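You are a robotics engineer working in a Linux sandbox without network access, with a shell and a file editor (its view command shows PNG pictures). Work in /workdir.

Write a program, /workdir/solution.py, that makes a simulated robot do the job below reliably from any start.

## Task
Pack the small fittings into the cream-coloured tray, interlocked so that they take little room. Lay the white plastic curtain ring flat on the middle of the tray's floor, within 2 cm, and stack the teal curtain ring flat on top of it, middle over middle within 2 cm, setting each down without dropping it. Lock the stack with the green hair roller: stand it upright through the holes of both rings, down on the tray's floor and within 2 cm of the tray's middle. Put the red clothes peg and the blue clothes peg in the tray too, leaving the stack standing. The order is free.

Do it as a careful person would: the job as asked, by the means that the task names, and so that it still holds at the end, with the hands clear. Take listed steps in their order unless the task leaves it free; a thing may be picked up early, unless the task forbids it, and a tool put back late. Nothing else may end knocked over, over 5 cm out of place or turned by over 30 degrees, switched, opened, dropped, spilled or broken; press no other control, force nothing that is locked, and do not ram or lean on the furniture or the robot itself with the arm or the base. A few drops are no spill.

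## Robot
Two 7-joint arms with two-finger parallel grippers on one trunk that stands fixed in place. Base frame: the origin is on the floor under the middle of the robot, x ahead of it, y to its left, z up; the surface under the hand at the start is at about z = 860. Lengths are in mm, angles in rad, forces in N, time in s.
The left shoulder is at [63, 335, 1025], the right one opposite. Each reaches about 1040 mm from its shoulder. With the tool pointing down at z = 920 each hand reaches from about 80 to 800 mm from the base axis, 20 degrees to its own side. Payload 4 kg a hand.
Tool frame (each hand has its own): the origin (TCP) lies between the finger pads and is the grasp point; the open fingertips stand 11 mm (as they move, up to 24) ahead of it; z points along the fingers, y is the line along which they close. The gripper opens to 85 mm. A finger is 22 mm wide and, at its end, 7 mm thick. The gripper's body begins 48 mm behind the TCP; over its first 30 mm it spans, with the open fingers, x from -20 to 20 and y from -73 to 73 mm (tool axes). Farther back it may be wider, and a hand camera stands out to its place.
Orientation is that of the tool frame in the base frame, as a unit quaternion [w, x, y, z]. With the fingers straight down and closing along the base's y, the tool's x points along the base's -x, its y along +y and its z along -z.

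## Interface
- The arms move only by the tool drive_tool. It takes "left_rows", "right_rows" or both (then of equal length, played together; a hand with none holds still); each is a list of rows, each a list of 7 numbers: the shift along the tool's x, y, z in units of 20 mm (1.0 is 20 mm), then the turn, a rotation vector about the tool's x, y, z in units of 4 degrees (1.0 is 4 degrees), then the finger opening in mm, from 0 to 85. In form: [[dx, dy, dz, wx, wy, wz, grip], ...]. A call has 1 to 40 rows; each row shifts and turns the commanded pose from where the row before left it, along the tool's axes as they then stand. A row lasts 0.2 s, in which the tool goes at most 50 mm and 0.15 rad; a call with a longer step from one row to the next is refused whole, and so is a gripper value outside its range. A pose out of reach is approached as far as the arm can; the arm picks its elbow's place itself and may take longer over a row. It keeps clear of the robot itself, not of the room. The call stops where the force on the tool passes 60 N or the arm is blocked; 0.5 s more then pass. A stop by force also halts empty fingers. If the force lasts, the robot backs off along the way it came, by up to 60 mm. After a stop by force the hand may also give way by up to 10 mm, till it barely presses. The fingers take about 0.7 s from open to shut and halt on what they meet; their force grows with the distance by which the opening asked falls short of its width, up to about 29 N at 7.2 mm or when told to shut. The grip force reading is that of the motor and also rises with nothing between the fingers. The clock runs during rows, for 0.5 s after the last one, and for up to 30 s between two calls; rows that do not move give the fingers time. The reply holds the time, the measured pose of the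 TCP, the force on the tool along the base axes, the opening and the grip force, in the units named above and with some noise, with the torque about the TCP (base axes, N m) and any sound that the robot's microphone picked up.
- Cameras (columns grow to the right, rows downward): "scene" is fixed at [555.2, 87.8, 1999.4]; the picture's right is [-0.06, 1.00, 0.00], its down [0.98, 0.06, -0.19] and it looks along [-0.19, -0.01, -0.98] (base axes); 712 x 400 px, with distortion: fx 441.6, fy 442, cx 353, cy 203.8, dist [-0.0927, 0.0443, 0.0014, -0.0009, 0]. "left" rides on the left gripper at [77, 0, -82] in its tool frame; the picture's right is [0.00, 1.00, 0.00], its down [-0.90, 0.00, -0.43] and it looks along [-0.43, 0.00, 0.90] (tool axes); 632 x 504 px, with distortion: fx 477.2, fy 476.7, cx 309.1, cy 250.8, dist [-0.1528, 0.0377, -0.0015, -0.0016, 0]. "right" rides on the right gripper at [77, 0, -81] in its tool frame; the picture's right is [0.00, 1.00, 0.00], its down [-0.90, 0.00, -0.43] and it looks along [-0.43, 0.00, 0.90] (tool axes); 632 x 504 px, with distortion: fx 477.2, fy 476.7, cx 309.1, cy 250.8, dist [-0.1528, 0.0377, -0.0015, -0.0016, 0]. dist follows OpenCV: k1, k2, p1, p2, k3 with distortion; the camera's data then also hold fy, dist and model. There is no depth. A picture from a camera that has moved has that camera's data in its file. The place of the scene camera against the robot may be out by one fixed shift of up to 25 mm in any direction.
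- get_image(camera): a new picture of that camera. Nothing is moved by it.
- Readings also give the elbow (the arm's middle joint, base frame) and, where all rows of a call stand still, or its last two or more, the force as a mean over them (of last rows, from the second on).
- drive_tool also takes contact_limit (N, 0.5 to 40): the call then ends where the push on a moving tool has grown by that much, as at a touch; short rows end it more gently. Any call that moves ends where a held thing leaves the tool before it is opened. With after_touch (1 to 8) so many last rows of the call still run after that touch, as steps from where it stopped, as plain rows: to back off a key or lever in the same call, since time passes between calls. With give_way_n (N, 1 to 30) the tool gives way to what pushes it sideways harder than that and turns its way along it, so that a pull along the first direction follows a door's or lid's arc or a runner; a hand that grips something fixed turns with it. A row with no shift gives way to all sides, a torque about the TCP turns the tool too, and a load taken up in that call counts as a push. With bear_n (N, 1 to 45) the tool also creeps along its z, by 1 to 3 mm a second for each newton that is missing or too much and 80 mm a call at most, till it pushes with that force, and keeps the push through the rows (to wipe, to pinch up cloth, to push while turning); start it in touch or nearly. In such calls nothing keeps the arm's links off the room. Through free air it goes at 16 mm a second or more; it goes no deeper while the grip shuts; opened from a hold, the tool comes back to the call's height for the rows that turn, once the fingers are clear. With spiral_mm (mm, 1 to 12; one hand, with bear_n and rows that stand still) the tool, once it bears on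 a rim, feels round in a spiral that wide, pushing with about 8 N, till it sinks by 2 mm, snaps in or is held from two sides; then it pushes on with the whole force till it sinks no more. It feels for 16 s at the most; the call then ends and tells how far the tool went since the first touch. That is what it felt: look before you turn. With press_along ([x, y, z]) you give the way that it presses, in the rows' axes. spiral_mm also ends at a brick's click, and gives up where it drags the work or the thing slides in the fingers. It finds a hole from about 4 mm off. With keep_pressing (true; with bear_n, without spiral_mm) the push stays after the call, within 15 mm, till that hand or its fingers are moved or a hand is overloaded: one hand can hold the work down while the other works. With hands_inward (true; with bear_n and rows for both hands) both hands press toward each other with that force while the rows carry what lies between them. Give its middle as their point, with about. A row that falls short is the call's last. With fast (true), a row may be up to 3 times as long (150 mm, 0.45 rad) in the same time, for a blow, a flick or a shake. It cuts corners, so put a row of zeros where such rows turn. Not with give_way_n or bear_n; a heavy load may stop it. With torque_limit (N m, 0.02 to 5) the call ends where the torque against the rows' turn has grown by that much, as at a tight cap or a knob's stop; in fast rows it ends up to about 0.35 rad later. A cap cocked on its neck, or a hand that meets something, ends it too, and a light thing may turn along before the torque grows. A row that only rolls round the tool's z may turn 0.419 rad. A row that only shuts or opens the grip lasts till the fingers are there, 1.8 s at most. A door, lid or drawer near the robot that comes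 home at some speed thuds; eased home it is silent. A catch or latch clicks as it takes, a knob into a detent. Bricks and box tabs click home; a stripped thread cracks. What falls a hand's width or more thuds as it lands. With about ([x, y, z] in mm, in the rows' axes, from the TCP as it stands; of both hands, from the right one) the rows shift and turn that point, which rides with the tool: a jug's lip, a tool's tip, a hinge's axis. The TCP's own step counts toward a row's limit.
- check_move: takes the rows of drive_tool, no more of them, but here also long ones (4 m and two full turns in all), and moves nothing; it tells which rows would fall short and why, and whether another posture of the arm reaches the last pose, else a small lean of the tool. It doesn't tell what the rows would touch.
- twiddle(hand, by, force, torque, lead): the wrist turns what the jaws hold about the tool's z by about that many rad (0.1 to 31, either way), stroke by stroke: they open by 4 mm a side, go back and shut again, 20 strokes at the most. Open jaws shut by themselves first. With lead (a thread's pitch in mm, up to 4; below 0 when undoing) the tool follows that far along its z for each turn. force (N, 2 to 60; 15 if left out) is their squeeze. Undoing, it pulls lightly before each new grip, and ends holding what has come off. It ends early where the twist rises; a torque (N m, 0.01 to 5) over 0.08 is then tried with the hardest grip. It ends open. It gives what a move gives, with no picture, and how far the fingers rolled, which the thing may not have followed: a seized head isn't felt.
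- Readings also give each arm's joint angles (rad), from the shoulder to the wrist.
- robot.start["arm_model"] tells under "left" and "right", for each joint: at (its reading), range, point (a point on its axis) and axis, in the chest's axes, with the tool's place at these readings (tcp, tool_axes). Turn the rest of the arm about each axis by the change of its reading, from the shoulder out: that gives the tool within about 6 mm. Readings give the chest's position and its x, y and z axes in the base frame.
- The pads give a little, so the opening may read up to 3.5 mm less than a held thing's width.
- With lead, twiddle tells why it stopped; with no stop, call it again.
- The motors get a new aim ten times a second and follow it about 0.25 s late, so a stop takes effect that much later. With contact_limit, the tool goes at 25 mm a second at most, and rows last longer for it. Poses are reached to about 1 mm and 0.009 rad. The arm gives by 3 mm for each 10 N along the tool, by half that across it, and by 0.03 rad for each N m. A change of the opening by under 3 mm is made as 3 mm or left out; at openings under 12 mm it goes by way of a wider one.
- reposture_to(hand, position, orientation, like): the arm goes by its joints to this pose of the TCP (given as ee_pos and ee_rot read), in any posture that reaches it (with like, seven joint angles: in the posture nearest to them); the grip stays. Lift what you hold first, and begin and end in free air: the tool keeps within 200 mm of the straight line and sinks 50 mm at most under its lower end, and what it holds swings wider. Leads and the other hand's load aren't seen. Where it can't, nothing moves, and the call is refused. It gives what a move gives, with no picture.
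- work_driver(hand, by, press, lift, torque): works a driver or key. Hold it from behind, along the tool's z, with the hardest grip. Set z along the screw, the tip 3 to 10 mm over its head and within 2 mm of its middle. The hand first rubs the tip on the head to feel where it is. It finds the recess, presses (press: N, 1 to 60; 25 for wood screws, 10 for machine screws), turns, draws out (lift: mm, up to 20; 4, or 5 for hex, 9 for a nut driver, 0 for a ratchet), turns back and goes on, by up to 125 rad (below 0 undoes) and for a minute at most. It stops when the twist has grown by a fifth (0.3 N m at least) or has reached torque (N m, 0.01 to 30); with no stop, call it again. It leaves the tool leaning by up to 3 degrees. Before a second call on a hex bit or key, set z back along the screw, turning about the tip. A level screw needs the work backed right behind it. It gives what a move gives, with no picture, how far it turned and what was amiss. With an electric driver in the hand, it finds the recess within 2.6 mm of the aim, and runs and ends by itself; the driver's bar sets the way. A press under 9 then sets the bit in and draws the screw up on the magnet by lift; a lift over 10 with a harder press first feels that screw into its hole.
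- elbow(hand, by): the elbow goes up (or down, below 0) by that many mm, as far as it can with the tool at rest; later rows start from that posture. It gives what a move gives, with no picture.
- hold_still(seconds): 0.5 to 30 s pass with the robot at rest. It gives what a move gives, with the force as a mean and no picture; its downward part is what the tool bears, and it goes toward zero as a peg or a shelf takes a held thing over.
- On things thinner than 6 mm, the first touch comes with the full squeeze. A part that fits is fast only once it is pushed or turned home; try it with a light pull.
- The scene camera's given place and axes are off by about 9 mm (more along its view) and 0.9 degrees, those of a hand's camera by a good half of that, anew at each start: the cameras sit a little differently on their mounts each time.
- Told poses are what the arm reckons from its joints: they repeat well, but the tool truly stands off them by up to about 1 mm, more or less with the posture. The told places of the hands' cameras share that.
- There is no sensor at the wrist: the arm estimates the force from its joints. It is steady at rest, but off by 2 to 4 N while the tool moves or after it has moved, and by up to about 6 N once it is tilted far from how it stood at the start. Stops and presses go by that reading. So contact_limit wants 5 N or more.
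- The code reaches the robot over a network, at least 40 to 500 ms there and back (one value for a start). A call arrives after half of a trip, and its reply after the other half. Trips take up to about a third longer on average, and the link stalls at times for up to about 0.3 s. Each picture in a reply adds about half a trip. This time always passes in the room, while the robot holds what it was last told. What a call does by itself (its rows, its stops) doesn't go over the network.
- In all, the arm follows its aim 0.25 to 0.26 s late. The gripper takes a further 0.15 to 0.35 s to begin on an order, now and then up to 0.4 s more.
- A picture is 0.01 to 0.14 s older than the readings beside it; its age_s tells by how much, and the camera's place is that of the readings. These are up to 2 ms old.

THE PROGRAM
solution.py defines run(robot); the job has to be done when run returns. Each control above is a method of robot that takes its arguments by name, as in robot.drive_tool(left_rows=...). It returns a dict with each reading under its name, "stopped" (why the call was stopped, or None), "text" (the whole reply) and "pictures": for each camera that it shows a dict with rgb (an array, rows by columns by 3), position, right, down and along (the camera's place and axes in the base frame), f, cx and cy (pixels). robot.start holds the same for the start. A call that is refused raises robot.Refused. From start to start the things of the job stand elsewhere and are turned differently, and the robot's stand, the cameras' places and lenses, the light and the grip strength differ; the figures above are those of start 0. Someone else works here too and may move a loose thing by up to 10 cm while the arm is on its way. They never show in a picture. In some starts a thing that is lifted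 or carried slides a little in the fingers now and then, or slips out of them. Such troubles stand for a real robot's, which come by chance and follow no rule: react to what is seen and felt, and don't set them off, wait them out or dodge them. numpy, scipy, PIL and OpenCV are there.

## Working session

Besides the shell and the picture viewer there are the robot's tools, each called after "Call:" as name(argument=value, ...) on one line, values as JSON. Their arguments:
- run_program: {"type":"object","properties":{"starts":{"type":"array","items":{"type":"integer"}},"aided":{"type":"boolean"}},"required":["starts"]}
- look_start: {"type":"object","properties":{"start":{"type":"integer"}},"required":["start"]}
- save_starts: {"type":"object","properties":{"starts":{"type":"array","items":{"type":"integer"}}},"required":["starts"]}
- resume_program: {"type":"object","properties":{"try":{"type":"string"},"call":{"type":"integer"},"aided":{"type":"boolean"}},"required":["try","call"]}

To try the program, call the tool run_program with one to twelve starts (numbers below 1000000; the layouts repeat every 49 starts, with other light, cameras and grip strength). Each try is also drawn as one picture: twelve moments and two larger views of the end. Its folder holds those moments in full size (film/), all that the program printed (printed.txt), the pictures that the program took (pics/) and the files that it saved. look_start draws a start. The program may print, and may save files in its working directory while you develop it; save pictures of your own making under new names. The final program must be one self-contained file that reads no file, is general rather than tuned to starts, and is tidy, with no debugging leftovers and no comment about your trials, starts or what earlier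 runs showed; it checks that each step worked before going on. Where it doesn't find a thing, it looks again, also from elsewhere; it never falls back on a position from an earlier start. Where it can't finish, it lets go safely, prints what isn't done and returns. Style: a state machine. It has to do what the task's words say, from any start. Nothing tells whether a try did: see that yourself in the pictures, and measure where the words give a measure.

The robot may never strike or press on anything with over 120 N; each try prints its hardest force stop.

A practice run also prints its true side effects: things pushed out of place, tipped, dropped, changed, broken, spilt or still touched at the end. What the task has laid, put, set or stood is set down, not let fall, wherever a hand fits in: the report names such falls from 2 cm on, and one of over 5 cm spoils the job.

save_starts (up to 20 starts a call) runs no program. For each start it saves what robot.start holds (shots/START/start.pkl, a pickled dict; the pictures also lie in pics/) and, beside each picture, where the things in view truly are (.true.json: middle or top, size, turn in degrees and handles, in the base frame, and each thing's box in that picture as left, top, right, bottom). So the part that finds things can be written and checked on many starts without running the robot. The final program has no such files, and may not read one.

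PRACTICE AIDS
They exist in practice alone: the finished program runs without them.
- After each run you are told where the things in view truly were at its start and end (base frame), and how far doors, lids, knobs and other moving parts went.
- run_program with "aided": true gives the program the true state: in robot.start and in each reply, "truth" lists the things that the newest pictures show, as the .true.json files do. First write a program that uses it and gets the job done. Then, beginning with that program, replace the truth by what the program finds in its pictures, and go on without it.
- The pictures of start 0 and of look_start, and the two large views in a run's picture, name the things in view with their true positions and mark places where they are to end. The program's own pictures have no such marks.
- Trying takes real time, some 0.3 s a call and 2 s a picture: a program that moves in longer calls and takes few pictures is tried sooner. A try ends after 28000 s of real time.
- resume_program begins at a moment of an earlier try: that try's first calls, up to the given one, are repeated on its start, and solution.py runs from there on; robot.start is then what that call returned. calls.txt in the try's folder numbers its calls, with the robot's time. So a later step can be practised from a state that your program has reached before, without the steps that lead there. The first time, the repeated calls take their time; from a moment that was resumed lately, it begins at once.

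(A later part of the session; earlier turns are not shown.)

```bash
cd /workdir; cat src/70_job*
```

```text
# ---------------------------------------------------------------- the job

PEG_PLACE = 56.0              # from the tray's middle toward its ends
# Two rounds of hand poses (x, y outward, yaw) from which the cameras cover the table.
SURVEYS = ([(360, 380, 90), (440, 380, 90), (480, 300, 180), (430, 60, 90), (480, 230, 15)],
           [(300, 120, 180), (300, 400, 150), (540, 400, 60), (540, 90, 0), (450, 200, 270)])
MOST_SURVEYS, MOST_SEARCHES, MOST_TRIES, MOST_TROUBLES = 12, 3, 12, 30
FAILED_FIT = (ValueError, IndexError, cv2.error)    # raised where a picture gives a fit nothing to go by


class State(Enum):
    UNFOLD = auto()
    SURVEY = auto()
    CHECK = auto()
    CHOOSE = auto()
    INSPECT = auto()
    GRASP = auto()
    PLACE = auto()
    SQUARE = auto()
    INSERT = auto()
    STAND_UP = auto()
    PUT_ASIDE = auto()
    RECOVER = auto()
    FINISH = auto()
    DONE = auto()


class Packer:
    """The state machine: each state is the method of its name, and returns the next state."""

    def __init__(self, robot):
        self.scene = Scene()
        self.hands = [Hand(robot, side, self.scene) for side in ("left", "right")]
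        self.hand = self.hands[0]
        self.name = None                    # the thing in work
        self.in_the_way = False             # it has to leave the tray before the packing goes on
        self.held = None                    # its grasp, as it was made
        self.laid = set()                   # the things that were set down in the tray
        self.felt = []                      # headings and widths of the grips on the roller
        self.failed = []                    # tool poses that did not work
        self.squared = False
        self.tries, self.searches = dict.fromkeys(ORDER, 0), dict.fromkeys(ORDER, 0)
        self.surveys = self.troubles = 0

    def run(self):
        state = State.UNFOLD
        while state is not State.DONE:
            try:
                debug(state.name, self.name)
                state = getattr(self, state.name.lower())()
            except (Trouble, *FAILED_FIT) as trouble:
                debug("trouble", trouble)
                print(f"{state.name.lower()}, {self.name or 'at the outset'}: {trouble}")
                self.troubles += 1
                state = State.DONE if self.troubles > MOST_TROUBLES + 3 else \
                    State.FINISH if self.troubles >= MOST_TROUBLES or state is State.FINISH else State.RECOVER
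        left = [name for name in ORDER if not self.packed(name)]
        print("Not done: " + ", ".join(left) if left else "Done: the stack is locked and both pegs are in the tray.")

    # What is done, and where things belong.

    def packed(self, name):
        """Whether the thing was last seen where it belongs, on what belongs under it."""
        scene, things = self.scene, self.scene.things
        if scene.tray is None or name in scene.missing or things[name].fallen:
            return False
        thing = things[name]
        if name in PEGS:
            clear = min(gap(point, scene.tray.at) for point in skin(thing)) > 41 or self.packed(WHITE)
            return bool(scene.in_tray(skin(thing)).all() and clear)
        level = underside(thing) - TRAY_FLOOR
        if name == WHITE:
            return gap(thing.at, scene.tray.at) < (15 if TEAL in self.laid else 7) and abs(level) < 6
        if name == TEAL:
            return self.packed(WHITE) and gap(thing.at, things[WHITE].at) < 6 and abs(level - RING_HEIGHT) < 6
        return self.packed(TEAL) and gap(thing.at, things[TEAL].at) < 5 and abs(level) < 6

    def places(self, thing):
        """The middles and headings with which a thing can be packed."""
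        scene, tray = self.scene, self.scene.tray
        lift = UP * grip_of(thing).height / 2
        if thing.name in PEGS:
            ends = [tray.at + lift + side * PEG_PLACE * heading(tray.yaw + 90) for side in (1, -1)]
            others = [point for name in PEGS if name != thing.name and name in scene.things
                      for point in skin(scene.things[name])]
            free = max(ends, key=lambda end: min((gap(end, point) for point in others), default=0))
            ends = [end for end in ends if end is free or all(gap(end, point) > 60 for point in others)]
            return [(end, tray.yaw + spin) for end in ends for spin in (0, 180)]
        if thing.name == WHITE:
            return [(tray.at + lift, yaw) for yaw in range(0, 360, 20)]
        below = scene.things[WHITE if thing.name == TEAL else TEAL]
        level = TRAY_FLOOR + (RING_HEIGHT if thing.name == TEAL else 0)
        return [(at_height(below.at, level) + lift, below.yaw + spin) for spin in range(0, 360, 60)]

    def places_aside(self, thing):
        """The middles and headings with which a thing can be laid on the table."""
        spots = self.scene.free_spots(self.hand.shoulder, but=(thing.name,))
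        return [(at + UP * grip_of(thing).height / 2, thing.yaw + spin) for at in spots for spin in range(0, 360, 30)]

    # Planning.

    def best(self, options, obstacles, follow_up=lambda grasp: True):
        """Of (grasp, cost) pairs, the one that leaves room and suits the arm best; None if there is none."""
        hand, rated = self.hand, []
        for grasp, cost in options:
            if hand.reaches(grasp.pose) and hand.reaches(grasp.hover):
                room = min(self.scene.room(grasp.pose, grasp.opening, obstacles),
                           self.scene.room(grasp.hover, OPEN, obstacles))
                cost += 3 * max(10 - room, 0) + 10 * max(2 - room, 0)
                cost += 0.02 * abs(hand.twist(grasp.pose) - hand.twist(hand.aim))
                cost += 15 * sum(gap(pose.at, grasp.pose.at) < 15 and abs(wrap(pose.yaw - grasp.pose.yaw)) < 20
                                 for pose in self.failed)
                rated.append((cost, replace(grasp, room=room)))
        rated.sort(key=lambda pair: pair[0])
        return next((grasp for _, grasp in rated if grasp.room > -5 and follow_up(grasp)), None)

    def plan_placing(self, grasp, places, obstacles, follow_up=lambda grasp: True):
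        """The grasp moved to the best of these places, with the opening for letting go."""
        release = grip_of(grasp.thing).width + 9
        return self.best([(replace(grasp.moved(at, yaw), opening=release), 0) for at, yaw in places],
                         obstacles, follow_up)

    def plan_standing_up(self, roller, obstacles):
        """A slanted grasp of a lying roller that leaves room to swing it upright where it is."""
        hand = self.hand

        def can_swing(grasp):
            stood = grasp.stood_up()
            ways = [(hand.inside(grasp.hover, CRUISE), grasp.hover), (grasp.hover, stood.hover),
                    (stood.hover, stood.pose), (stood.hover, hand.inside(stood.hover, CRUISE))]
            return grasp.room > 8 and all(hand.clear_way(*way, OPEN, obstacles) for way in ways)

        slanted = grasp_at(roller, roller.yaw, (SLANT, 0), grip_of(roller).openings[0], 12.0)
        return None if self.scene.in_tray(roller.at, -30) else self.best([(slanted, 0)], obstacles, can_swing)

    def plan_grasp(self, thing):
        """The best grasp from which the thing can be brought where it has to go."""
        hand, grip = self.hand, grip_of(thing)
        obstacles = self.scene.obstacles(but=(thing.name,))
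        if is_long(thing):
            if thing.fallen and (slanted := self.plan_standing_up(thing, obstacles)):
                return slanted
            turns = [(replace(thing, yaw=thing.yaw + skew), spin, abs(skew))
                     for skew in (0, 15, -15) for spin in (0, 180)]
        else:
            turned = replace(thing, yaw=self.roller_corner(thing)) if thing.name == ROLLER else thing
            turns = [(turned, spin, 0) for spin in range(0, 360, 20 if thing.fallen else 60)]
        leans = LEANS + (SIDE_LEANS if thing.name in PEGS else [])
        options = [(grasp_at(turned, turned.yaw + spin, lean, opening, ahead),
                    cost + 0.5 * abs(lean[0]) + abs(lean[1]) + 0.4 * (grip.openings[0] - opening) + 0.2 * abs(ahead))
                   for (turned, spin, cost), lean, opening, ahead in product(turns, leans, grip.openings, grip.aheads)]
        places = self.places_aside(thing) if self.in_the_way or thing.fallen else self.places(thing)
        at_places = self.scene.obstacles(but=(thing.name, *RINGS))

        def can_go_on(grasp):
            ways_out = (hand.inside(grasp.hover, z) for z in (grasp.hover.at[2], CRUISE))
            return all(hand.clear_way(grasp.hover, way, OPEN, obstacles, min(grasp.room - 1, 8)) for way in ways_out) \
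                and self.plan_placing(grasp, places, at_places)

        grasp = self.best(options, obstacles, can_go_on)
        if grasp is None:
            raise Trouble("no grasp leaves room for the hand")
        return grasp

    def roller_corner(self, roller):
        """The roller is six-sided to the touch: the heading of a corner that fits the widths felt."""
        corners = np.arange(0.0, 60.0, 0.75)
        misfits = 0.007 * wrap(corners, 7.5) ** 2
        for age, (spin, width) in enumerate(reversed(self.felt)):
            off_flat = np.abs(wrap(spin - corners, 60))
            misfits += 0.7 ** age * (28 * np.cos(np.radians(30 - off_flat)) - width) ** 2
        return roller.yaw + corners[misfits.argmin()]

    def use_hand_for(self, *points):
        """Take the hand that has the shortest reach to make, and put the other out of its way."""
        def stretch(hand):
            reaches = [gap(point, hand.shoulder) for point in points]
            return max(reaches) + 0.3 * reaches[0]

        self.hand, other = sorted(self.hands, key=stretch)
        other.park()

    # Steps that the states share.

    def renew(self, views, middle, names):
        """Renew the named things from a scan; those that have left the place count as missing."""
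        scene = self.scene
        for name in reversed(names):
            seen = scene.identify(views, name, middle)
            known = None if name in scene.missing else scene.things[name]
            stayed = seen and known and gap(seen.at, known.at) < 8
            if known and scene.covered(name) and (seen is None or seen.fallen or (stayed and name == WHITE)):
                continue
            if seen:
                scene.note(replace(seen, at=at_height(seen.at, known.at[2])) if stayed and name in self.laid else seen)
            elif known and gap(known.at, middle) < 100:
                scene.missing.add(name)
                scene.refuted.append(known)

    def find_free_spots(self):
        """Look over the table in front of the hand till there is room to put something aside."""
        for x, y in ((440, 330), (440, 130), (380, -20)):
            if len(self.scene.free_spots(self.hand.shoulder, but=(self.name,))) < 4:
                middle = at_height(self.hand.post(x, y, 0).at, TABLE)
                self.scene.map_clutter(self.hand.scan(middle), middle)

    def levelled(self, thing):
        """The thing at the nearest height at which things can lie there."""
        ground = self.scene.ground(thing.at)
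        off = min((ground + step - underside(thing) for step in (0, RING_HEIGHT, 2 * RING_HEIGHT)), key=abs)
        return replace(thing, at=thing.at + UP * off)

    def look_closely(self, thing):
        """Measure a thing that lies near its known place from where the hand is; None if it isn't there."""
        thing, view = self.levelled(thing), self.hand.look()
        found = [other for other in spot(view, thing.name, thing.at, 70, underside(thing))
                 if gap(other.at, thing.at) < 15 and not other.fallen]
        if thing.name in PEGS:
            return found[0] if found else None
        return measure([view], replace(thing, at=found[0].at) if found else thing)

    def hover_over(self):
        """Come over the thing and measure it there, till the grasp planned stands; None if it is gone."""
        hand, things = self.hand, self.scene.things
        grasp = self.plan_grasp(self.levelled(things[self.name]))
        for _ in range(4):
            hand.shift(grasp.hover)
            seen = None if grasp.thing.fallen else self.look_closely(things[self.name])
            if seen is None:
                return grasp if grasp.thing.fallen or self.tries[self.name] % 3 == 0 else None
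            things[self.name] = seen
            last, grasp = grasp, self.plan_grasp(seen)
            if gap(last.pose.at, grasp.pose.at) < 8 and abs(wrap(last.pose.yaw - grasp.pose.yaw)) < 10:
                return grasp
        hand.shift(grasp.hover)
        return grasp

    def holding(self):
        return self.held is not None and self.hand.width > 0.5 * grip_of(self.held.thing).width

    def keep_holding(self):
        if not self.holding():
            raise Trouble("it is no longer in the hand")

    def let_go(self, grasp):
        hand = self.hand
        hand.set_grip(grasp.opening)
        self.held = None
        hand.go(hand.aim.raised_to(max(grasp.hover.at[2], hand.aim.at[2] + 30)), step=15.0)

    def set_down(self, placing):
        """Lower the held thing till it bears, and only then open."""
        hand, pose = self.hand, placing.pose
        self.failed.append(pose)
        if not hand.feel_down(pose.shifted(UP * 12), 5.0):
            hand.settle(pose.shifted(UP * 10), 0.6)
            if not hand.feel_down(hand.aim.raised_to(pose.at[2] - 16), 1.5):
                raise Trouble("nothing bears it")
        high = hand.pose.at[2] - pose.at[2]
        debug("set down", high, hand.width)
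        if high > (20 if placing.thing.fallen or placing.thing.name == ROLLER else 10):
            raise Trouble("it came to rest too high")
        self.keep_holding()
        self.failed.pop()
        self.scene.note(placing.thing)
        self.let_go(placing)

    def carry_to(self, placing):
        debug("placing", placing)
        self.hand.carry(placing.hover)
        self.keep_holding()

    def carry_to_tray(self):
        obstacles = self.scene.obstacles(but=(self.name, *RINGS))
        placing = self.plan_placing(self.held, self.places(self.held.thing), obstacles)
        if placing is None:
            raise Trouble("there is no room to set it down")
        self.carry_to(placing)
        return placing

    def aim_at_ring(self, name, placing, side=0.0):
        """Measure the ring that the held thing goes onto from just beyond it; returns the new aim and the view."""
        ring, above = self.levelled(self.scene.things[name]), placing.pose.shifted(UP * 60)
        camera, sight = above.at + above.axes @ CAMERA, above.axes @ [-0.22, side, 1.0]
        self.hand.go(above.shifted(ring.at - camera - sight * (ring.at - camera)[2] / sight[2]))
        self.hand.rest()
        self.keep_holding()
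        view = self.hand.look()
        seen = measure([view], ring)
        if seen is None:
            raise Trouble(f"the {name} is not where it was")
        self.scene.note(seen)
        debug("aim", seen.at - ring.at, wrap(seen.yaw - ring.yaw, 60))
        yaw = placing.thing.yaw + wrap(seen.yaw - placing.thing.yaw, 60)
        return placing.moved(at_height(seen.at, placing.thing.at[2]), yaw), view

    def aim_roller(self, placing, least):
        """Measure the stack and the roller's seat in the fingers; returns the placing and the tool's pose for it.

        A seat that is made out less well than `least` gives way to the one with which it was grasped."""
        held, views, seats = self.held, [], []
        grasped = (held.thing.at - UP * ROLLER_HEIGHT / 2 - held.pose.at) @ held.pose.axes, held.pose.axes.T
        for side in (0.0, 0.2, -0.2):
            placing, view = self.aim_at_ring(TEAL, placing, side)
            views.append(view)
            seats.append(locate_held_roller(views, *grasped))
            debug("held", seats[-1][0], seats[-1][1] - grasped[0])
            if seats[-1][0] > 0.86:
                break
        _, foot, axes = max([(least, *grasped), *seats], key=lambda seat: seat[0])
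        tilt = np.degrees(np.arcsin((placing.pose.axes @ axes)[:, 2] @ heading(placing.pose.yaw)))
        pose = replace(placing.pose, pitch=placing.pose.pitch - (tilt if abs(tilt) > 1.5 else 0))
        return placing, replace(pose, at=at_height(placing.thing.at, TRAY_FLOOR) - pose.axes @ foot)

    def feel_through(self, pose, spread):
        """Feel the roller down through both holes; while it stands on a ring, try the likeliest place left."""
        hand, offsets = self.hand, Sheet((0, 0), 5, 0.2).points(0.0)

        def near(offset, reach):
            return np.exp(-0.5 * ((offsets - at_height(offset, 0)) ** 2).sum(-1) / reach ** 2)

        chances, level, tries = near((0, 0), spread), 2 * RING_HEIGHT + 2, 8
        hand.go(pose.shifted(UP * 60))
        while tries:
            best = offsets.reshape(-1, 3)[blur(chances, 3.0).argmax()]
            hand.settle(pose.shifted(best + UP * (level + 3)))
            hand.feel_down(hand.aim.raised_to(pose.at[2] - 8), 1.5)
            self.keep_holding()
            last, touched = level, hand.pose.at - pose.at
            level, tries = touched[2], tries - 1
            debug("try", best[:2], touched)
            if level < RING_HEIGHT / 2:
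                return True
            if level < 1.5 * RING_HEIGHT < last:
                chances, tries = near(touched, spread + 0.4), 14
            chances *= 1 - 0.95 * near(touched, 0.65)
            hand.go(hand.aim.shifted(UP * 3))
        return False

    # The states.

    def unfold(self):
        """Bring both arms from their starting postures to their places of rest."""
        for hand in self.hands:
            hand.unfold()
            hand.park()
        return State.SURVEY

    def survey(self):
        """Look over the whole table for what is missing, each time from other places."""
        scene, views = self.scene, []
        if self.surveys >= MOST_SURVEYS:
            return State.FINISH
        posts = SURVEYS[self.surveys % 2]
        self.surveys += 1
        for hand in self.hands:
            hand.park()
        for self.hand in self.hands:
            hand, own = self.hand, []
            for post in posts:
                hand.roam(hand.post(*post))
                own.append(hand.look())
            hand.park()
            if not hand.calibrated:
                hand.calibrate(own)
            if hand.side == "right" and posts is SURVEYS[0] and not scene.wall_seen and (wall := find_wall(*own[:2])):
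                scene.wall, scene.wall_seen = wall, True
            views += own
        scene.tray = find_tray(views, (420, 0), 430) or scene.tray
        for name in list(scene.missing):
            if found := scene.sightings(views, name):
                scene.note(found[0])
        debug("wall", scene.wall, scene.tray, *scene.things.values())
        ready = scene.wall_seen and all(hand.calibrated for hand in self.hands)
        return State.CHECK if scene.tray and (ready or self.surveys > 2) else State.SURVEY

    def check(self):
        """See where the tray stands now and what lies in it."""
        scene = self.scene
        if gap(scene.tray.at, self.hand.shoulder) > 560 or not self.name:
            self.use_hand_for(scene.tray.at)
        for variant in range(3):
            aimed = scene.tray.at
            views = self.hand.scan(aimed, variant)
            tray = find_tray(views, aimed, 260)
            scene.tray = tray or scene.tray
            if tray and gap(tray.at, aimed) < 25 and tray.score > 0.7:
                break
        if tray is None:
            return State.SURVEY
        self.renew(views, tray.at, ORDER)
        scene.map_clutter(views, tray.at)
        debug("tray", tray, *(t for t in scene.things.values() if scene.in_tray(t.at)), scene.missing)
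        return State.CHOOSE

    def choose(self):
        """Take the first thing that is still to be set down in its place, or what lies in its way."""
        scene = self.scene
        for name in ORDER:
            if self.packed(name) and (name in self.laid or self.tries[name] >= 4):
                continue
            if self.tries[name] >= MOST_TRIES or (name in scene.missing and self.searches[name] >= MOST_SEARCHES):
                if name in PEGS:
                    continue
                break
            strays = [other for other in (ROLLER, TEAL) if ORDER.index(other) > ORDER.index(name)
                      and other not in scene.missing and self.tries[other] < MOST_TRIES
                      and scene.in_tray(scene.things[other].at) and not self.packed(other)]
            if not strays and name not in scene.missing and scene.covered(name):
                if name in PEGS:
                    continue
                break
            self.name, self.in_the_way = (strays + [name])[0], bool(strays)
            if self.name in scene.missing:
                self.searches[name] += 1
                return State.SURVEY
            if self.name == ROLLER and not (self.squared or self.in_the_way or scene.things[ROLLER].fallen):
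                return State.SQUARE
            self.tries[self.name] += 1
            return State.INSPECT
        return State.FINISH

    def inspect(self):
        """Look at the thing and at what stands round it."""
        scene = self.scene
        for _ in range(3):
            aimed = scene.things[self.name].at
            self.use_hand_for(aimed, scene.tray.at)
            if self.in_the_way or scene.things[self.name].fallen:
                self.find_free_spots()
            views = self.hand.scan(aimed, self.tries[self.name] - 1)
            self.renew(views, aimed, [self.name])
            if self.name in scene.missing:
                return State.CHOOSE
            if gap(scene.things[self.name].at, aimed) < 30:
                scene.map_clutter(views, aimed)
                self.felt = []
                return State.GRASP
        raise Trouble("it is somewhere else at each look")

    def grasp(self):
        """Feel down round the thing, grip it, and lift it if the grip reads its width."""
        hand, scene = self.hand, self.scene
        grasp = self.hover_over()
        if grasp is None:
            return State.CHOOSE
        debug("grasp", grasp)
        hand.go(grasp.hover, grip=grasp.opening)
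        hand.set_grip(grasp.opening)
        self.failed.append(grasp.pose)
        if hand.feel_down(grasp.pose, 5.0) and hand.aim.at[2] > grasp.pose.at[2] + 2.5:
            if hand.aim.at[2] > grasp.pose.at[2] + 16 or not scene.in_tray(grasp.thing.at):
                raise Trouble("the fingers met something on the way down")
            hand.go(hand.aim.shifted(UP * 3))
            hand.set_grip(grip_of(grasp.thing).width + 2)
            if hand.feel_down(grasp.pose, 1.5):
                hand.go(hand.aim.shifted(UP * 3))
        width, (least, most) = hand.set_grip(0), grip_of(grasp.thing).widths
        debug("width", width)
        if not least < width < most:
            self.let_go(grasp)
            if self.name == ROLLER and most <= width < 29 and len(self.felt) < 6:
                self.felt.append((grasp.pose.yaw - scene.things[ROLLER].yaw, width))
                self.failed.pop()
                return State.GRASP
            scene.note(replace(scene.things[self.name], exact=False))
            if width < 3:
                scene.refuted.append(grasp.thing)
            raise Trouble(f"the grip reads {width:.1f} mm")
        self.failed.pop()
        tool = hand.pose
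        across = tool.axes[:, 1]
        centred = grasp.thing.at + at_height(across, 0) * ((tool.at - grasp.pose.at) @ across)
        self.held = replace(grasp, thing=replace(grasp.thing, at=centred), pose=replace(grasp.pose, at=tool.at))
        self.laid.discard(self.name)
        self.squared = self.squared and self.name not in RINGS
        hand.go(self.held.hover, step=15.0)
        self.keep_holding()
        if grasp.pose.pitch == SLANT:
            return State.STAND_UP
        if self.in_the_way or grasp.thing.fallen:
            return State.PUT_ASIDE
        return State.INSERT if self.name == ROLLER else State.PLACE

    def place(self):
        """Set a peg or a ring down in the tray."""
        placing = self.carry_to_tray()
        if self.name == TEAL:
            placing, _ = self.aim_at_ring(WHITE, placing)
            self.hand.go(placing.pose.shifted(UP * 50))
        self.set_down(placing)
        self.laid.add(self.name)
        return State.CHECK

    def square(self):
        """Pinch both rings at once across each pair of flats, so that their holes line up."""
        scene, hand = self.scene, self.hand
        white, teal = scene.things[WHITE], scene.things[TEAL]
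        stack = replace(teal, at=at_height((white.at + teal.at) / 2, TRAY_FLOOR + RING_HEIGHT / 2))
        first = bearing(teal.at - white.at) + 90
        first += wrap(stack.yaw - first, 60)
        obstacles = scene.obstacles(but=RINGS)
        self.squared = True
        for spin in (0, 60, 120):
            pinch = self.best([(grasp_at(stack, first + spin + half_turn, lean, opening),
                                0.5 * abs(lean[0]) + 2 * (60 - opening))
                               for half_turn, lean, opening in product((0, 180), LEANS, (60, 55))], obstacles)
            if pinch is None or pinch.room < 0:
                continue
            hand.shift(pinch.hover)
            hand.set_grip(pinch.opening)
            if hand.feel_down(pinch.pose, 5.0) and hand.aim.at[2] > pinch.pose.at[2] + 2.5:
                hand.go(pinch.hover, step=15.0)
                continue
            hand.set_grip(0)
            debug("pinch", hand.width, hand.pose.at - pinch.pose.at, pinch.room)
            self.let_go(pinch)
            for ring in (white, teal):
                scene.note(replace(ring, at=at_height(stack.at, ring.at[2]), yaw=stack.yaw))
        return State.CHECK

    def insert(self):
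        """Stand the roller through the rings, measuring anew and feeling wider each time that it sticks."""
        hand, placing = self.hand, self.carry_to_tray()
        for spread, least in ((0.8, 0.8), (1.2, 0.65), (1.7, 0.86), (2.4, 0.55)):
            placing, pose = self.aim_roller(placing, least)
            if self.feel_through(pose, spread):
                self.scene.note(placing.thing)
                self.laid.add(ROLLER)
                self.let_go(placing)
                return State.CHECK
            hand.go(hand.aim.raised_to(pose.at[2] + 60), step=10.0)
        self.squared = False
        raise Trouble("it does not go through the rings")

    def stand_up(self):
        """Swing the roller, which was taken at a slant, upright and stand it where it lay."""
        self.held = self.held.stood_up()
        self.hand.go(self.held.hover)
        self.keep_holding()
        self.set_down(self.held)
        return State.CHOOSE

    def put_aside(self):
        """Lay the held thing on the table, or else back; a lying roller so that it can be stood up there."""
        held, placing = self.held, None
        places, obstacles = self.places_aside(held.thing), self.scene.obstacles(but=(self.name,))
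        if self.name == ROLLER and held.thing.fallen:
            placing = self.plan_placing(held, places, obstacles,
                                        lambda laid: self.plan_standing_up(laid.thing, obstacles))
        placing = placing or self.plan_placing(held, places, obstacles) or held
        self.carry_to(placing)
        self.set_down(placing)
        return State.CHECK

    def recover(self):
        """Get rid of what is still held, or note where it was lost, and look again."""
        hand, held = self.hand, self.held
        if held:
            hand.set_grip(0)
            still_held = self.holding()
            hand.go(hand.aim.raised_to(max(held.hover.at[2], hand.aim.at[2])), step=15.0)
            if still_held:
                return State.PUT_ASIDE
            self.scene.note(replace(held.thing, at=at_height(hand.aim.at, held.thing.at[2])))
            self.scene.dropped.add(self.name)
            self.held = None
        return State.CHECK if self.scene.tray else State.SURVEY

    def finish(self):
        """Set down whatever is still held right where the hand is, and take both hands away."""
        hand = self.hand
        if self.holding():
            hand.feel_down(hand.aim.raised_to(TABLE), 3.0)
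            self.let_go(self.held)
        for hand in self.hands:
            hand.park()
        return State.DONE


def run(robot):
    Packer(robot).run()
```

```bash
cd /workdir; cat src/40_find*
```

```text
# ---------------------------------------------------------------- finding the things

WHITE, TEAL, ROLLER, RED, BLUE = "white ring", "teal ring", "hair roller", "red peg", "blue peg"
RINGS, PEGS = (WHITE, TEAL), (RED, BLUE)
ORDER = (*PEGS, *RINGS, ROLLER)

# Each colour against the table's, as log(green / red) + i log(blue / green).
TINTS = {WHITE: 0.09 + 0.16j, TEAL: 0.52 + 0.06j, ROLLER: 0.28 - 0.21j, RED: -0.95 - 0.07j, BLUE: 0.25 + 0.42j}
RING_RADIUS, RING_TUBE, RING_HEIGHT, RING_FACETS = 20.7, 6.0, 12.0, 14
ROLLER_RADIUS, ROLLER_BORE, ROLLER_HEIGHT, ROLLER_FACETS = 13.8, 7.4, 62.0, 16
PEG_LENGTH, PEG_HEIGHT = 72.0, 12.0
TRAY_RIM, TRAY_HALF, TRAY_FLOOR = TABLE + 45, np.array([82.0, 97.0]), TABLE + 4


@dataclass(frozen=True)
class Thing:
    """A thing as seen: its middle and its heading (a peg's nose, a corner of a ring or the roller).

    A fallen roller lies on its side, headed toward its top; a fallen ring lies aslant on something.
    Exact ones were measured closely."""
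    name: str
    at: np.ndarray
    yaw: float = 0.0
    score: float = 0.0
    fallen: bool = False
    exact: bool = False


def tints(rgb):
    """Greenness, blueness and lightness."""
    red, green, blue = np.moveaxis(np.log(rgb), -1, 0)
    return green - red, blue - green, (red + green + blue) / 3


def likeness(rgb, name):
    """How fully colours are a thing's own (1 at full), with or without the cast of the light round about."""
    green, blue, _ = tints(rgb)
    cast = [cv2.medianBlur(np.rint(np.clip(part, -0.3, 0.3) * 200 + 60).astype(np.uint8), 81) / 200 - 0.3
            for part in (green, blue)]
    ratios = np.array([green + 1j * blue, green - cast[0] + 1j * (blue - cast[1])]) / TINTS[name]
    return (ratios.real - np.abs(ratios.imag)).max(0)


def around(image, radius, count=16):
    """For each cell, the image's values at points on a circle round it."""
    pad = int(radius) + 1
    padded = np.pad(image, pad)
    steps = np.rint(radius * heading(np.arange(count) * 360 / count)[:, :2]).astype(int) + pad
    return np.array([padded[i:i + image.shape[0], j:j + image.shape[1]] for i, j in steps])


def summits(scores, least, apart):
    """The cells of a score map's highest local tops."""
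    cells = np.argwhere((scores > least) & (scores == ndimage.maximum_filter(scores, apart)))
    return sorted(map(tuple, cells), key=lambda cell: -scores[cell])[:4]


def spot_rings(view, sheet, name, z):
    """Bands of the ring's size and colour that stand out both inward and outward."""
    rgb, seen = view.colours(sheet.points(z))
    rgb = blur(rgb, 1.2)
    green, blue, light = tints(rgb)
    feature = green if name == TEAL else 0.5 * light + blue
    inner, band, outer = (around(feature, radius) for radius in (10.0, RING_RADIUS, 31.5))
    contrast = np.minimum(band - outer, band - inner + 0.15) * around(seen, 31.5)
    scores = np.sort(contrast, axis=0)[4] + 0.3 * contrast.mean(0)
    like = likeness(rgb, name)
    coloured = around((like > 0.35) & (like < 2.3), RING_RADIUS).mean(0) > 0.55
    return [Thing(name, sheet.point(cell, z), score=float(scores[cell]))
            for cell in summits(scores * coloured, 0.14, 15)]


def spot_standing_rollers(view, sheet, top):
    """Green discs of the roller's size with a black bore."""
    rgb, seen = view.colours(sheet.points(top))
    rgb = blur(rgb, 0.8)
    light, face = tints(rgb)[2], (ROLLER_RADIUS + ROLLER_BORE) / 2
    contrast = np.sort(around(light, face), axis=0)[2] - around(light, 4.5).max(0)
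    coloured = around((likeness(rgb, ROLLER) > 0.35) & seen, face).mean(0) > 0.7
    return [Thing(ROLLER, sheet.point(cell, top - ROLLER_HEIGHT / 2), score=float(contrast[cell]))
            for cell in summits(contrast * coloured, 0.5, 15)]


def long_shape(name):
    """The length of a peg or a lying roller, and its half widths at the tail and at the nose."""
    return (ROLLER_HEIGHT, 13.5, 13.5) if name == ROLLER else (PEG_LENGTH, 9.0, 4.5)


def patch_round(image, sheet, thing):
    """An image's values round a long thing, in rows from its tail to its nose."""
    points = thing.at + np.dstack(np.mgrid[-50:51, -28:29]) @ heading(np.array([thing.yaw, thing.yaw + 90]))
    return ndimage.map_coordinates(image, np.moveaxis(sheet.cells(points), -1, 0), order=1, mode="nearest")


def rate_long_thing(like, light, sheet, thing):
    """Head a guess the way that its outline fits best, and score the fit; a peg's taper counts extra.

    Glare has no dark parts and what lies off the table has no light ground: these score nothing."""
    length, tail, nose = long_shape(thing.name)
    along, across = np.mgrid[-50:51, -28:29]
    half_width = np.interp(along, (-length / 2, length / 2), (tail, nose))
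    inside = np.minimum(length / 2 - np.abs(along), half_width - np.abs(across))
    shape, patch = np.clip(inside / 4 + 0.7, 0, 1).ravel(), patch_round(like, sheet, thing).ravel()
    ahead, behind = np.corrcoef(shape, patch)[0, 1], np.corrcoef(shape[::-1], patch)[0, 1]
    light = patch_round(light, sheet, thing)
    ground = np.median(light[inside < -4])
    if max(ahead, behind) < 0.75 or ground < -1.3 or np.percentile(light[inside > 0], 20) > ground - 0.15:
        return thing
    return replace(thing, yaw=thing.yaw + 180 * (behind > ahead), score=max(ahead, behind) + 2 * abs(ahead - behind))


def without_bands(like):
    """Take out what runs far along y, as all does that shows beyond the table's front edge."""
    smooth = cv2.blur(np.maximum(like, 0).astype(np.float32), (15, 1))
    return like - ndimage.grey_opening(smooth, size=(1, 95))


def spot_long_things(view, sheet, name, z):
    """Patches of a peg's or a lying roller's colour and shape."""
    rgb, seen = view.colours(sheet.points(z))
    rgb = blur(rgb, 0.7)
    light = tints(rgb)[2]
    like = without_bands(likeness(rgb, name) * seen * ndimage.binary_dilation(light > -2.1, iterations=3))
    border = ~ndimage.binary_erosion(seen, iterations=3)
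    length, tail, _ = long_shape(name)
    things = []
    for least in (0.42, 0.6) if name == ROLLER else (0.15, 0.28, 0.42, 0.6):
        labels, _ = ndimage.label(ndimage.binary_closing(like > least, iterations=2))
        for label in np.setdiff1d(np.flatnonzero(np.bincount(labels.ravel()) > 400), np.r_[0, labels[border]]):
            points = sheet.point(np.argwhere(labels == label), z)
            middle = points.mean(0)
            way = np.linalg.eigh(np.cov(points.T))[1][:, -1]
            ends = np.percentile((points - middle) @ way, [0.5, 99.5])
            sides = np.percentile((points - middle) @ np.cross(UP, way), [1, 99])
            if -9 < np.ptp(ends) - length < 18 and np.ptp(sides) < 2 * tail + 12:
                guess = Thing(name, middle + way * ends.mean(), bearing(way), fallen=name == ROLLER)
                things.append(rate_long_thing(np.clip(like / least - 0.5, 0, 1), light, sheet, guess))
    things = sorted((thing for thing in things if thing.score), key=lambda thing: -thing.score)
    return [thing for i, thing in enumerate(things) if all(gap(thing.at, other.at) > 20 for other in things[:i])]


def spot(view, name, middle, half, base=TABLE):
    """Whatever looks like the named thing in a square round a point, lying at a height."""
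    sheet = Sheet(middle, half, 1.0)
    if name in RINGS:
        return spot_rings(view, sheet, name, base + RING_HEIGHT / 2)
    if name in PEGS:
        return spot_long_things(view, sheet, name, base + PEG_HEIGHT / 2 + 1)
    return spot_standing_rollers(view, sheet, base + ROLLER_HEIGHT) or spot_long_things(view, sheet, name, base + 12)


# Outlines are traced along lines that cross them, and fitted with a circle.

ANGLES = np.arange(0.0, 360.0, 1.5)
FEATURES = {WHITE: lambda rgb: np.sqrt(rgb[..., 2]) - 0.85 * np.sqrt(rgb[..., 0]),
            TEAL: lambda rgb: rgb[..., 1] - rgb[..., 0],
            "dark": lambda rgb: -rgb[..., :2].mean(-1)}


def trace(view, feature, middle, radius, tube, reach, either_way=False):
    """How far outside the outline of a level hoop the edge lies, all round.

    Returns the outward directions, the distances and the edges' strengths."""
    spine = middle + radius * heading(ANGLES)
    outward = unit(np.cross(spine - view.at, heading(ANGLES + 90)))
    offsets = np.linspace(-reach, reach, 41)
    rgb, seen = view.colours(spine[:, None] + outward[:, None] * (tube + offsets)[:, None])
    pixel = np.linalg.norm(middle - view.at) / view.focal[0]
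    fall = -ndimage.gaussian_filter(feature(rgb), (1.0, pixel * 20 / reach), (0, 1), mode=("wrap", "nearest"))
    fall = np.abs(fall) if either_way else fall
    strength = fall.max(1)
    near_top = np.abs(offsets - offsets[fall.argmax(1), None]) < 4 * pixel
    weights = np.maximum(fall - 0.6 * strength[:, None], 0) * near_top
    return outward, weights @ offsets / (weights.sum(1) + 1e-9), np.maximum(strength, 0) * seen.all(1)


def robust_fit(design, distance, sure, reach):
    """A linear fit to traced edges that heeds stray ones less and less; returns it with its errors."""
    weights = sure
    for scale in (0.5 * reach, 0.25 * reach, 0.12 * reach, 0.12 * reach):
        weighted = design.T * weights
        change = np.linalg.solve(weighted @ design + 1e-3 * np.eye(design.shape[1]), weighted @ distance)
        error = distance - design @ change
        weights = sure / (1 + (error / scale) ** 2)
    return change, error


@dataclass(frozen=True)
class Circle:
    middle: np.ndarray
    corner: float
    swell: float
    share: float


def fit_circle(views, feature, middle, radius, tube=0.0, facets=0, reaches=(4.0, 2.0, 1.5)):
    """Fit a round outline; its height too where there are several views.

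    A faceted outline also gives the bearing of one of its corners.  The share tells
    how much of the whole outline was found where the fit has it."""
    middle, swell, free = np.array(middle, float), 0.0, 3 if len(views) > 1 else 2
    ripple = np.tile(heading(facets * ANGLES)[:, :2] * bool(facets), (len(views), 1))
    for reach in reaches:
        outward, distance, strength = map(np.concatenate, zip(
            *(trace(view, feature, middle, radius + swell, tube, reach) for view in views)))
        sure = np.minimum(strength / (np.percentile(strength, 80) + 1e-9), 1) ** 2
        change, error = robust_fit(np.c_[outward[:, :free], np.ones(len(outward)), ripple], distance, sure, reach)
        middle[:free] += change[:free]
        swell += change[free]
    share = float(np.mean((np.abs(error) < 0.5) & (sure > 0.1)))
    return Circle(middle, bearing(change[-2:]) / max(facets, 1), float(swell), share)


def seam_depths(view, feature, middle, corners):
    """How much a ring's colour gives way at each corner of its outline; its gap lies at one of them."""
    lifts = np.radians(np.linspace(0, 65, 8))[:, None, None]
    angles = np.arange(0.0, 360.0, 0.5)
    skin = middle + (RING_RADIUS + RING_TUBE * np.cos(lifts)) * heading(angles) + RING_TUBE * np.sin(lifts) * UP
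    rgb, seen = view.colours(skin)
    colour = ndimage.gaussian_filter1d(feature(rgb), 1.2, mode="wrap")
    dip = (np.minimum(np.roll(colour, 8, 1), np.roll(colour, -8, 1)) - colour) * seen / np.percentile(colour, 75)
    dip = ndimage.maximum_filter1d(np.sort(dip, axis=0)[-4:].mean(0), 11, mode="wrap")
    return dip[(corners * 2).astype(int) % len(angles)]


def measure(views, thing):
    """Measure a ring or a standing roller exactly; None where its outline isn't there.

    A ring is six-sided to the touch, with a corner at its gap; where that is faint, a known heading decides."""
    if thing.name in RINGS:
        feature = FEATURES[thing.name]
        ring = fit_circle(views, feature, thing.at, RING_RADIUS, RING_TUBE, RING_FACETS, (7.0, 4.0, 2.0, 1.5))
        if ring.share < 0.4 or not -2.2 < ring.swell < 1.5:
            return None
        corners = (ring.corner + np.arange(RING_FACETS) * 360 / RING_FACETS) % 360
        odds = np.mean([seam_depths(view, feature, ring.middle, corners) for view in views], axis=0)
        odds -= thing.exact * 0.15 * np.minimum(np.abs(wrap(corners - thing.yaw, 60)) / 7, 1) ** 2
        return replace(thing, at=ring.middle, yaw=float(corners[odds.argmax()]), exact=True)
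    bore = fit_circle(views, FEATURES["dark"], thing.at + UP * ROLLER_HEIGHT / 2, ROLLER_BORE)
    if bore.share < 0.6 or abs(bore.swell) > 1.2:
        return None
    rim = fit_circle(views[-1:], FEATURES["dark"], bore.middle, ROLLER_RADIUS, 0, ROLLER_FACETS, reaches=(1.2,))
    yaw = thing.yaw + wrap(rim.corner - thing.yaw, 360 / ROLLER_FACETS)
    return replace(thing, at=bore.middle - UP * ROLLER_HEIGHT / 2, yaw=yaw, exact=True)


def fit_held_roller(view, foot, axes):
    """Settle a guess of the held roller onto its foot's near edge, its head's far edge and its bore.

    It may have slid and swung between the pads.  Returns the share of the edges found, the foot and the axes."""
    for reach in (4.0, 3.0, 1.5, 1.2):
        local = view.seen_from(foot, axes)
        near, hinge = heading(ANGLES) @ unit(at_height(local.at, 0)), local.tool.axes[:, 1]
        edges = []
        for z, radius, arc, far in ((0.0, ROLLER_RADIUS, near > 0.2, False),
                                    (ROLLER_HEIGHT, ROLLER_RADIUS, near < -0.75, True),
                                    (ROLLER_HEIGHT, ROLLER_BORE, near > -2, False)):
            outward, distance, strength = trace(local, FEATURES["dark"], UP * z, radius, 0, reach, either_way=far)
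            swing = np.cross(hinge, UP * z + radius * heading(ANGLES) - local.tool.at) * np.radians(1)
            sure = np.minimum(strength / (np.percentile(strength[arc], 60) + 1e-9), 1) ** 2 / arc.sum()
            weight = 0.1 if far and reach > 2 else 1.0
            edges.append(np.c_[outward, (outward * swing).sum(1), distance, weight * sure][arc])
        table = np.concatenate(edges)
        change, _ = robust_fit(table[:, :4], table[:, 4], table[:, 5], reach)
        spin = Rotation.from_rotvec(view.tool.axes[:, 1] * change[3], degrees=True).as_matrix()
        foot, axes = view.tool.at + spin @ (foot - view.tool.at) + axes @ change[:3], spin @ axes
    shares = [np.mean(np.abs(edge[:, 4] - edge[:, :4] @ change) < 0.35) for edge in edges]
    return np.dot((0.45, 0.2, 0.35), shares), foot, axes


def locate_held_roller(views, foot, axes):
    """How well the held roller is made out, and its foot and axes in the tool's frame, from a guess of them.

    It stands still in the pictures, so their brightest parts show it free of dark things behind it."""
    view, tool = copy(views[-1]), views[-1].tool
    view.opening, view.rgb = OPEN, np.max([each.rgb for each in views], axis=0)
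    guess = tool.at + tool.axes @ foot
    fits = [fit_held_roller(view, guess + ahead * heading(tool.yaw) - down * UP, tool.axes @ axes)
            for ahead, down in product((0, 4, -4, 8, -8), (0, 5, 10))]
    share, foot, axes = max(fits, key=lambda fit: fit[0] - 0.008 * np.linalg.norm(fit[1] - guess))
    return share, (foot - tool.at) @ tool.axes, tool.axes.T @ axes


# The tray is known by its light rim.

def tray_outline(middle, yaw):
    """Points along the straight parts of the rim, side by side."""
    steps = np.linspace(-0.85, 0.85, 40)
    ones = np.ones_like(steps)
    level = np.array([np.c_[ones, steps], np.c_[steps, ones], np.c_[-ones, steps], np.c_[steps, -ones]]) * TRAY_HALF
    return at_height(middle, TRAY_RIM) + level @ heading(np.array([yaw, yaw + 90.0]))


def rim_map(views, sheet):
    """How much like a thin light line at the rim's height, and like the tray's floor, each cell is."""
    lines, floors, counts = np.zeros((3, sheet.count, sheet.count), np.float32)
    for view in views:
        rgb, seen = view.colours(sheet.points(TRAY_RIM))
        green, blue, light = tints(blur(rgb, 1.6 / sheet.step))
        xx, yy, xy = (cv2.Sobel(light, -1, i, j) / (2 * sheet.step) ** 2 for i, j in ((2, 0), (0, 2), (1, 1)))
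        seen = ndimage.binary_erosion(seen, iterations=3)
        lines += seen * np.tanh(np.maximum(np.hypot((xx - yy) / 2, xy) - (xx + yy) / 2, 0) / 0.025)
        floors += seen * (np.hypot(green - 0.03, blue + 0.15) < 0.1)
        counts += seen
    return lines / np.maximum(counts, 1), floors / np.maximum(counts, 1), counts > 0


def fit_tray(views, tray):
    """Settle a guess onto the rim; None unless the rim is seen there on sides that cross."""
    sheet = Sheet(tray.at, 150, 1.0)
    lines, _, seen = rim_map(views, sheet)

    def along_rim(image, place):
        cells = sheet.cells(tray_outline(place, place[2]))
        return ndimage.map_coordinates(image, np.moveaxis(cells, -1, 0), order=1)

    place = np.r_[tray.at[:2], tray.yaw]
    for sigma in (2.5, 1.0):
        soft = blur(lines, sigma)
        place = minimize(lambda p: -along_rim(soft, p).sum(), place, method="Nelder-Mead", options={
            "initial_simplex": np.vstack([place, place + sigma * np.eye(3)]), "xatol": 0.05, "fatol": 0.05}).x
    visible = along_rim(seen.astype(np.float32), place) > 0.99
    found = (along_rim(lines, place) > 0.35) & visible
    sides = found.mean(1)
    if found.sum() < 0.75 * visible.sum() or min(sides[::2].max(), sides[1::2].max()) < 0.3:
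        return None
    return Thing("tray", at_height(place, TRAY_FLOOR), float(place[2]), float(found.mean()))


def find_tray(views, middle, half):
    """Search a square round a point for the tray."""
    sheet, stamp = Sheet(middle, half, 2.0), Sheet((0, 0), 130, 2.0)
    lines, floors, _ = rim_map(views, sheet)
    lines = blur(ndimage.maximum_filter(lines, 2), 0.8)
    guesses = []
    for yaw in np.arange(0.0, 180.0, 3.0):
        rim = np.zeros((stamp.count, stamp.count), np.float32)
        rim[tuple(np.rint(stamp.cells(tray_outline((0, 0), yaw))).astype(int).reshape(-1, 2).T)] = 1
        floor = (np.abs(stamp.points(0) @ turn(yaw))[..., :2] < TRAY_HALF - 6).all(-1).astype(np.float32)
        scores = sum(cv2.filter2D(image, -1, weight * kernel / kernel.sum(), borderType=cv2.BORDER_CONSTANT)
                     for image, kernel, weight in ((lines, rim, 1.0), (floors, floor, 0.5)))
        cell = np.unravel_index(scores.argmax(), scores.shape)
        guesses.append(Thing("tray", sheet.point(cell, TRAY_FLOOR), yaw, float(scores[cell])))
    best = max(guesses, key=lambda guess: guess.score)
    return fit_tray(views, best) if best.score > 0.6 else None


# What stands in the hands' way.

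def find_wall(first, second):
    """The y of the wall on the right: just past where two views cease to agree on the table's grain."""
    xs, ys = np.arange(270.0, 520.0), np.arange(-800.0, -440.0)
    points = np.stack(np.broadcast_arrays(xs, ys[:, None], TABLE), -1)
    (one, seen_one), (two, seen_two) = first.colours(points), second.colours(points)
    seen = seen_one & seen_two
    one, two = (np.sign(g - cv2.blur(g, (21, 1))) * seen for g in (grain(one), grain(two)))
    agreement = ndimage.uniform_filter1d((one * two).sum(1) / np.maximum(seen.sum(1), 60), 5)
    table = ndimage.binary_opening(agreement > 0.45 * np.percentile(agreement, 85), iterations=6)
    return float(ys[table.argmax()]) - 15 if table.any() else None


def relief(views, sheet):
    """Points on what stands above the table, from views taken a little apart at one height.

    Also returns the points at which the table is bare."""
    first, layers = views[0], []
    for view in views:
        rgb, seen = view.colours(sheet.points(TABLE))
        logs = np.log(rgb)
        layers.append(np.dstack([np.tanh((blur(logs, 0.8) - blur(logs, 5.0)) / 0.06), seen]).astype(np.float32))
    slides = [(view.at - first.at)[:2] / sheet.step for view in views[1:]]
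    stretches = np.arange(-24 // sheet.step, 45 // sheet.step) / np.linalg.norm(slides[0])
    costs = np.zeros((len(stretches), sheet.count, sheet.count), np.float32)
    for cost, stretch in zip(costs, stretches):
        for layer, (down, right) in zip(layers[1:], slides):
            moved = cv2.warpAffine(layer, np.array([[1, 0, right * stretch], [0, 1, down * stretch]]), layer.shape[:2])
            both = cv2.blur(moved[..., 3] * layers[0][..., 3], (9, 9)) > 0.999
            cost += np.where(both, blur(np.abs(moved - layers[0])[..., :3].mean(-1), 2.5) / len(slides), np.inf)
    known = np.isfinite(costs)
    usual = np.where(known, costs, 0).sum(0) / np.maximum(known.sum(0), 1)
    best = costs.argmin(0)
    rivals = np.where(np.abs(np.arange(len(costs))[:, None, None] - best) > 2, costs, np.inf).min(0)
    sure = (costs.min(0) < np.minimum(0.6 * usual, 0.8 * rivals)) & (usual > 0.2) & known[stretches == 0][0]
    heights = TABLE + (first.at[2] - TABLE) * stretches[best] / (1 + stretches[best])
    steady = ndimage.maximum_filter(best, 3) - ndimage.minimum_filter(best, 3) <= 2
    raised = ndimage.binary_opening(sure & steady & (heights > TABLE + 16), np.ones((3, 3)))
    labels, _ = ndimage.label(raised)
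    points = first.onto(sheet.points(TABLE), heights)
    solid = points[raised & (np.bincount(labels.ravel())[labels] > 40)]
    borne = cKDTree(solid[solid[:, 2] < TABLE + 60, :2]).query(solid[:, :2])[0] < 15
    return solid[borne | (solid[:, 2] < TABLE + 80)], points[sure & (np.abs(heights - TABLE) < 16)]
```

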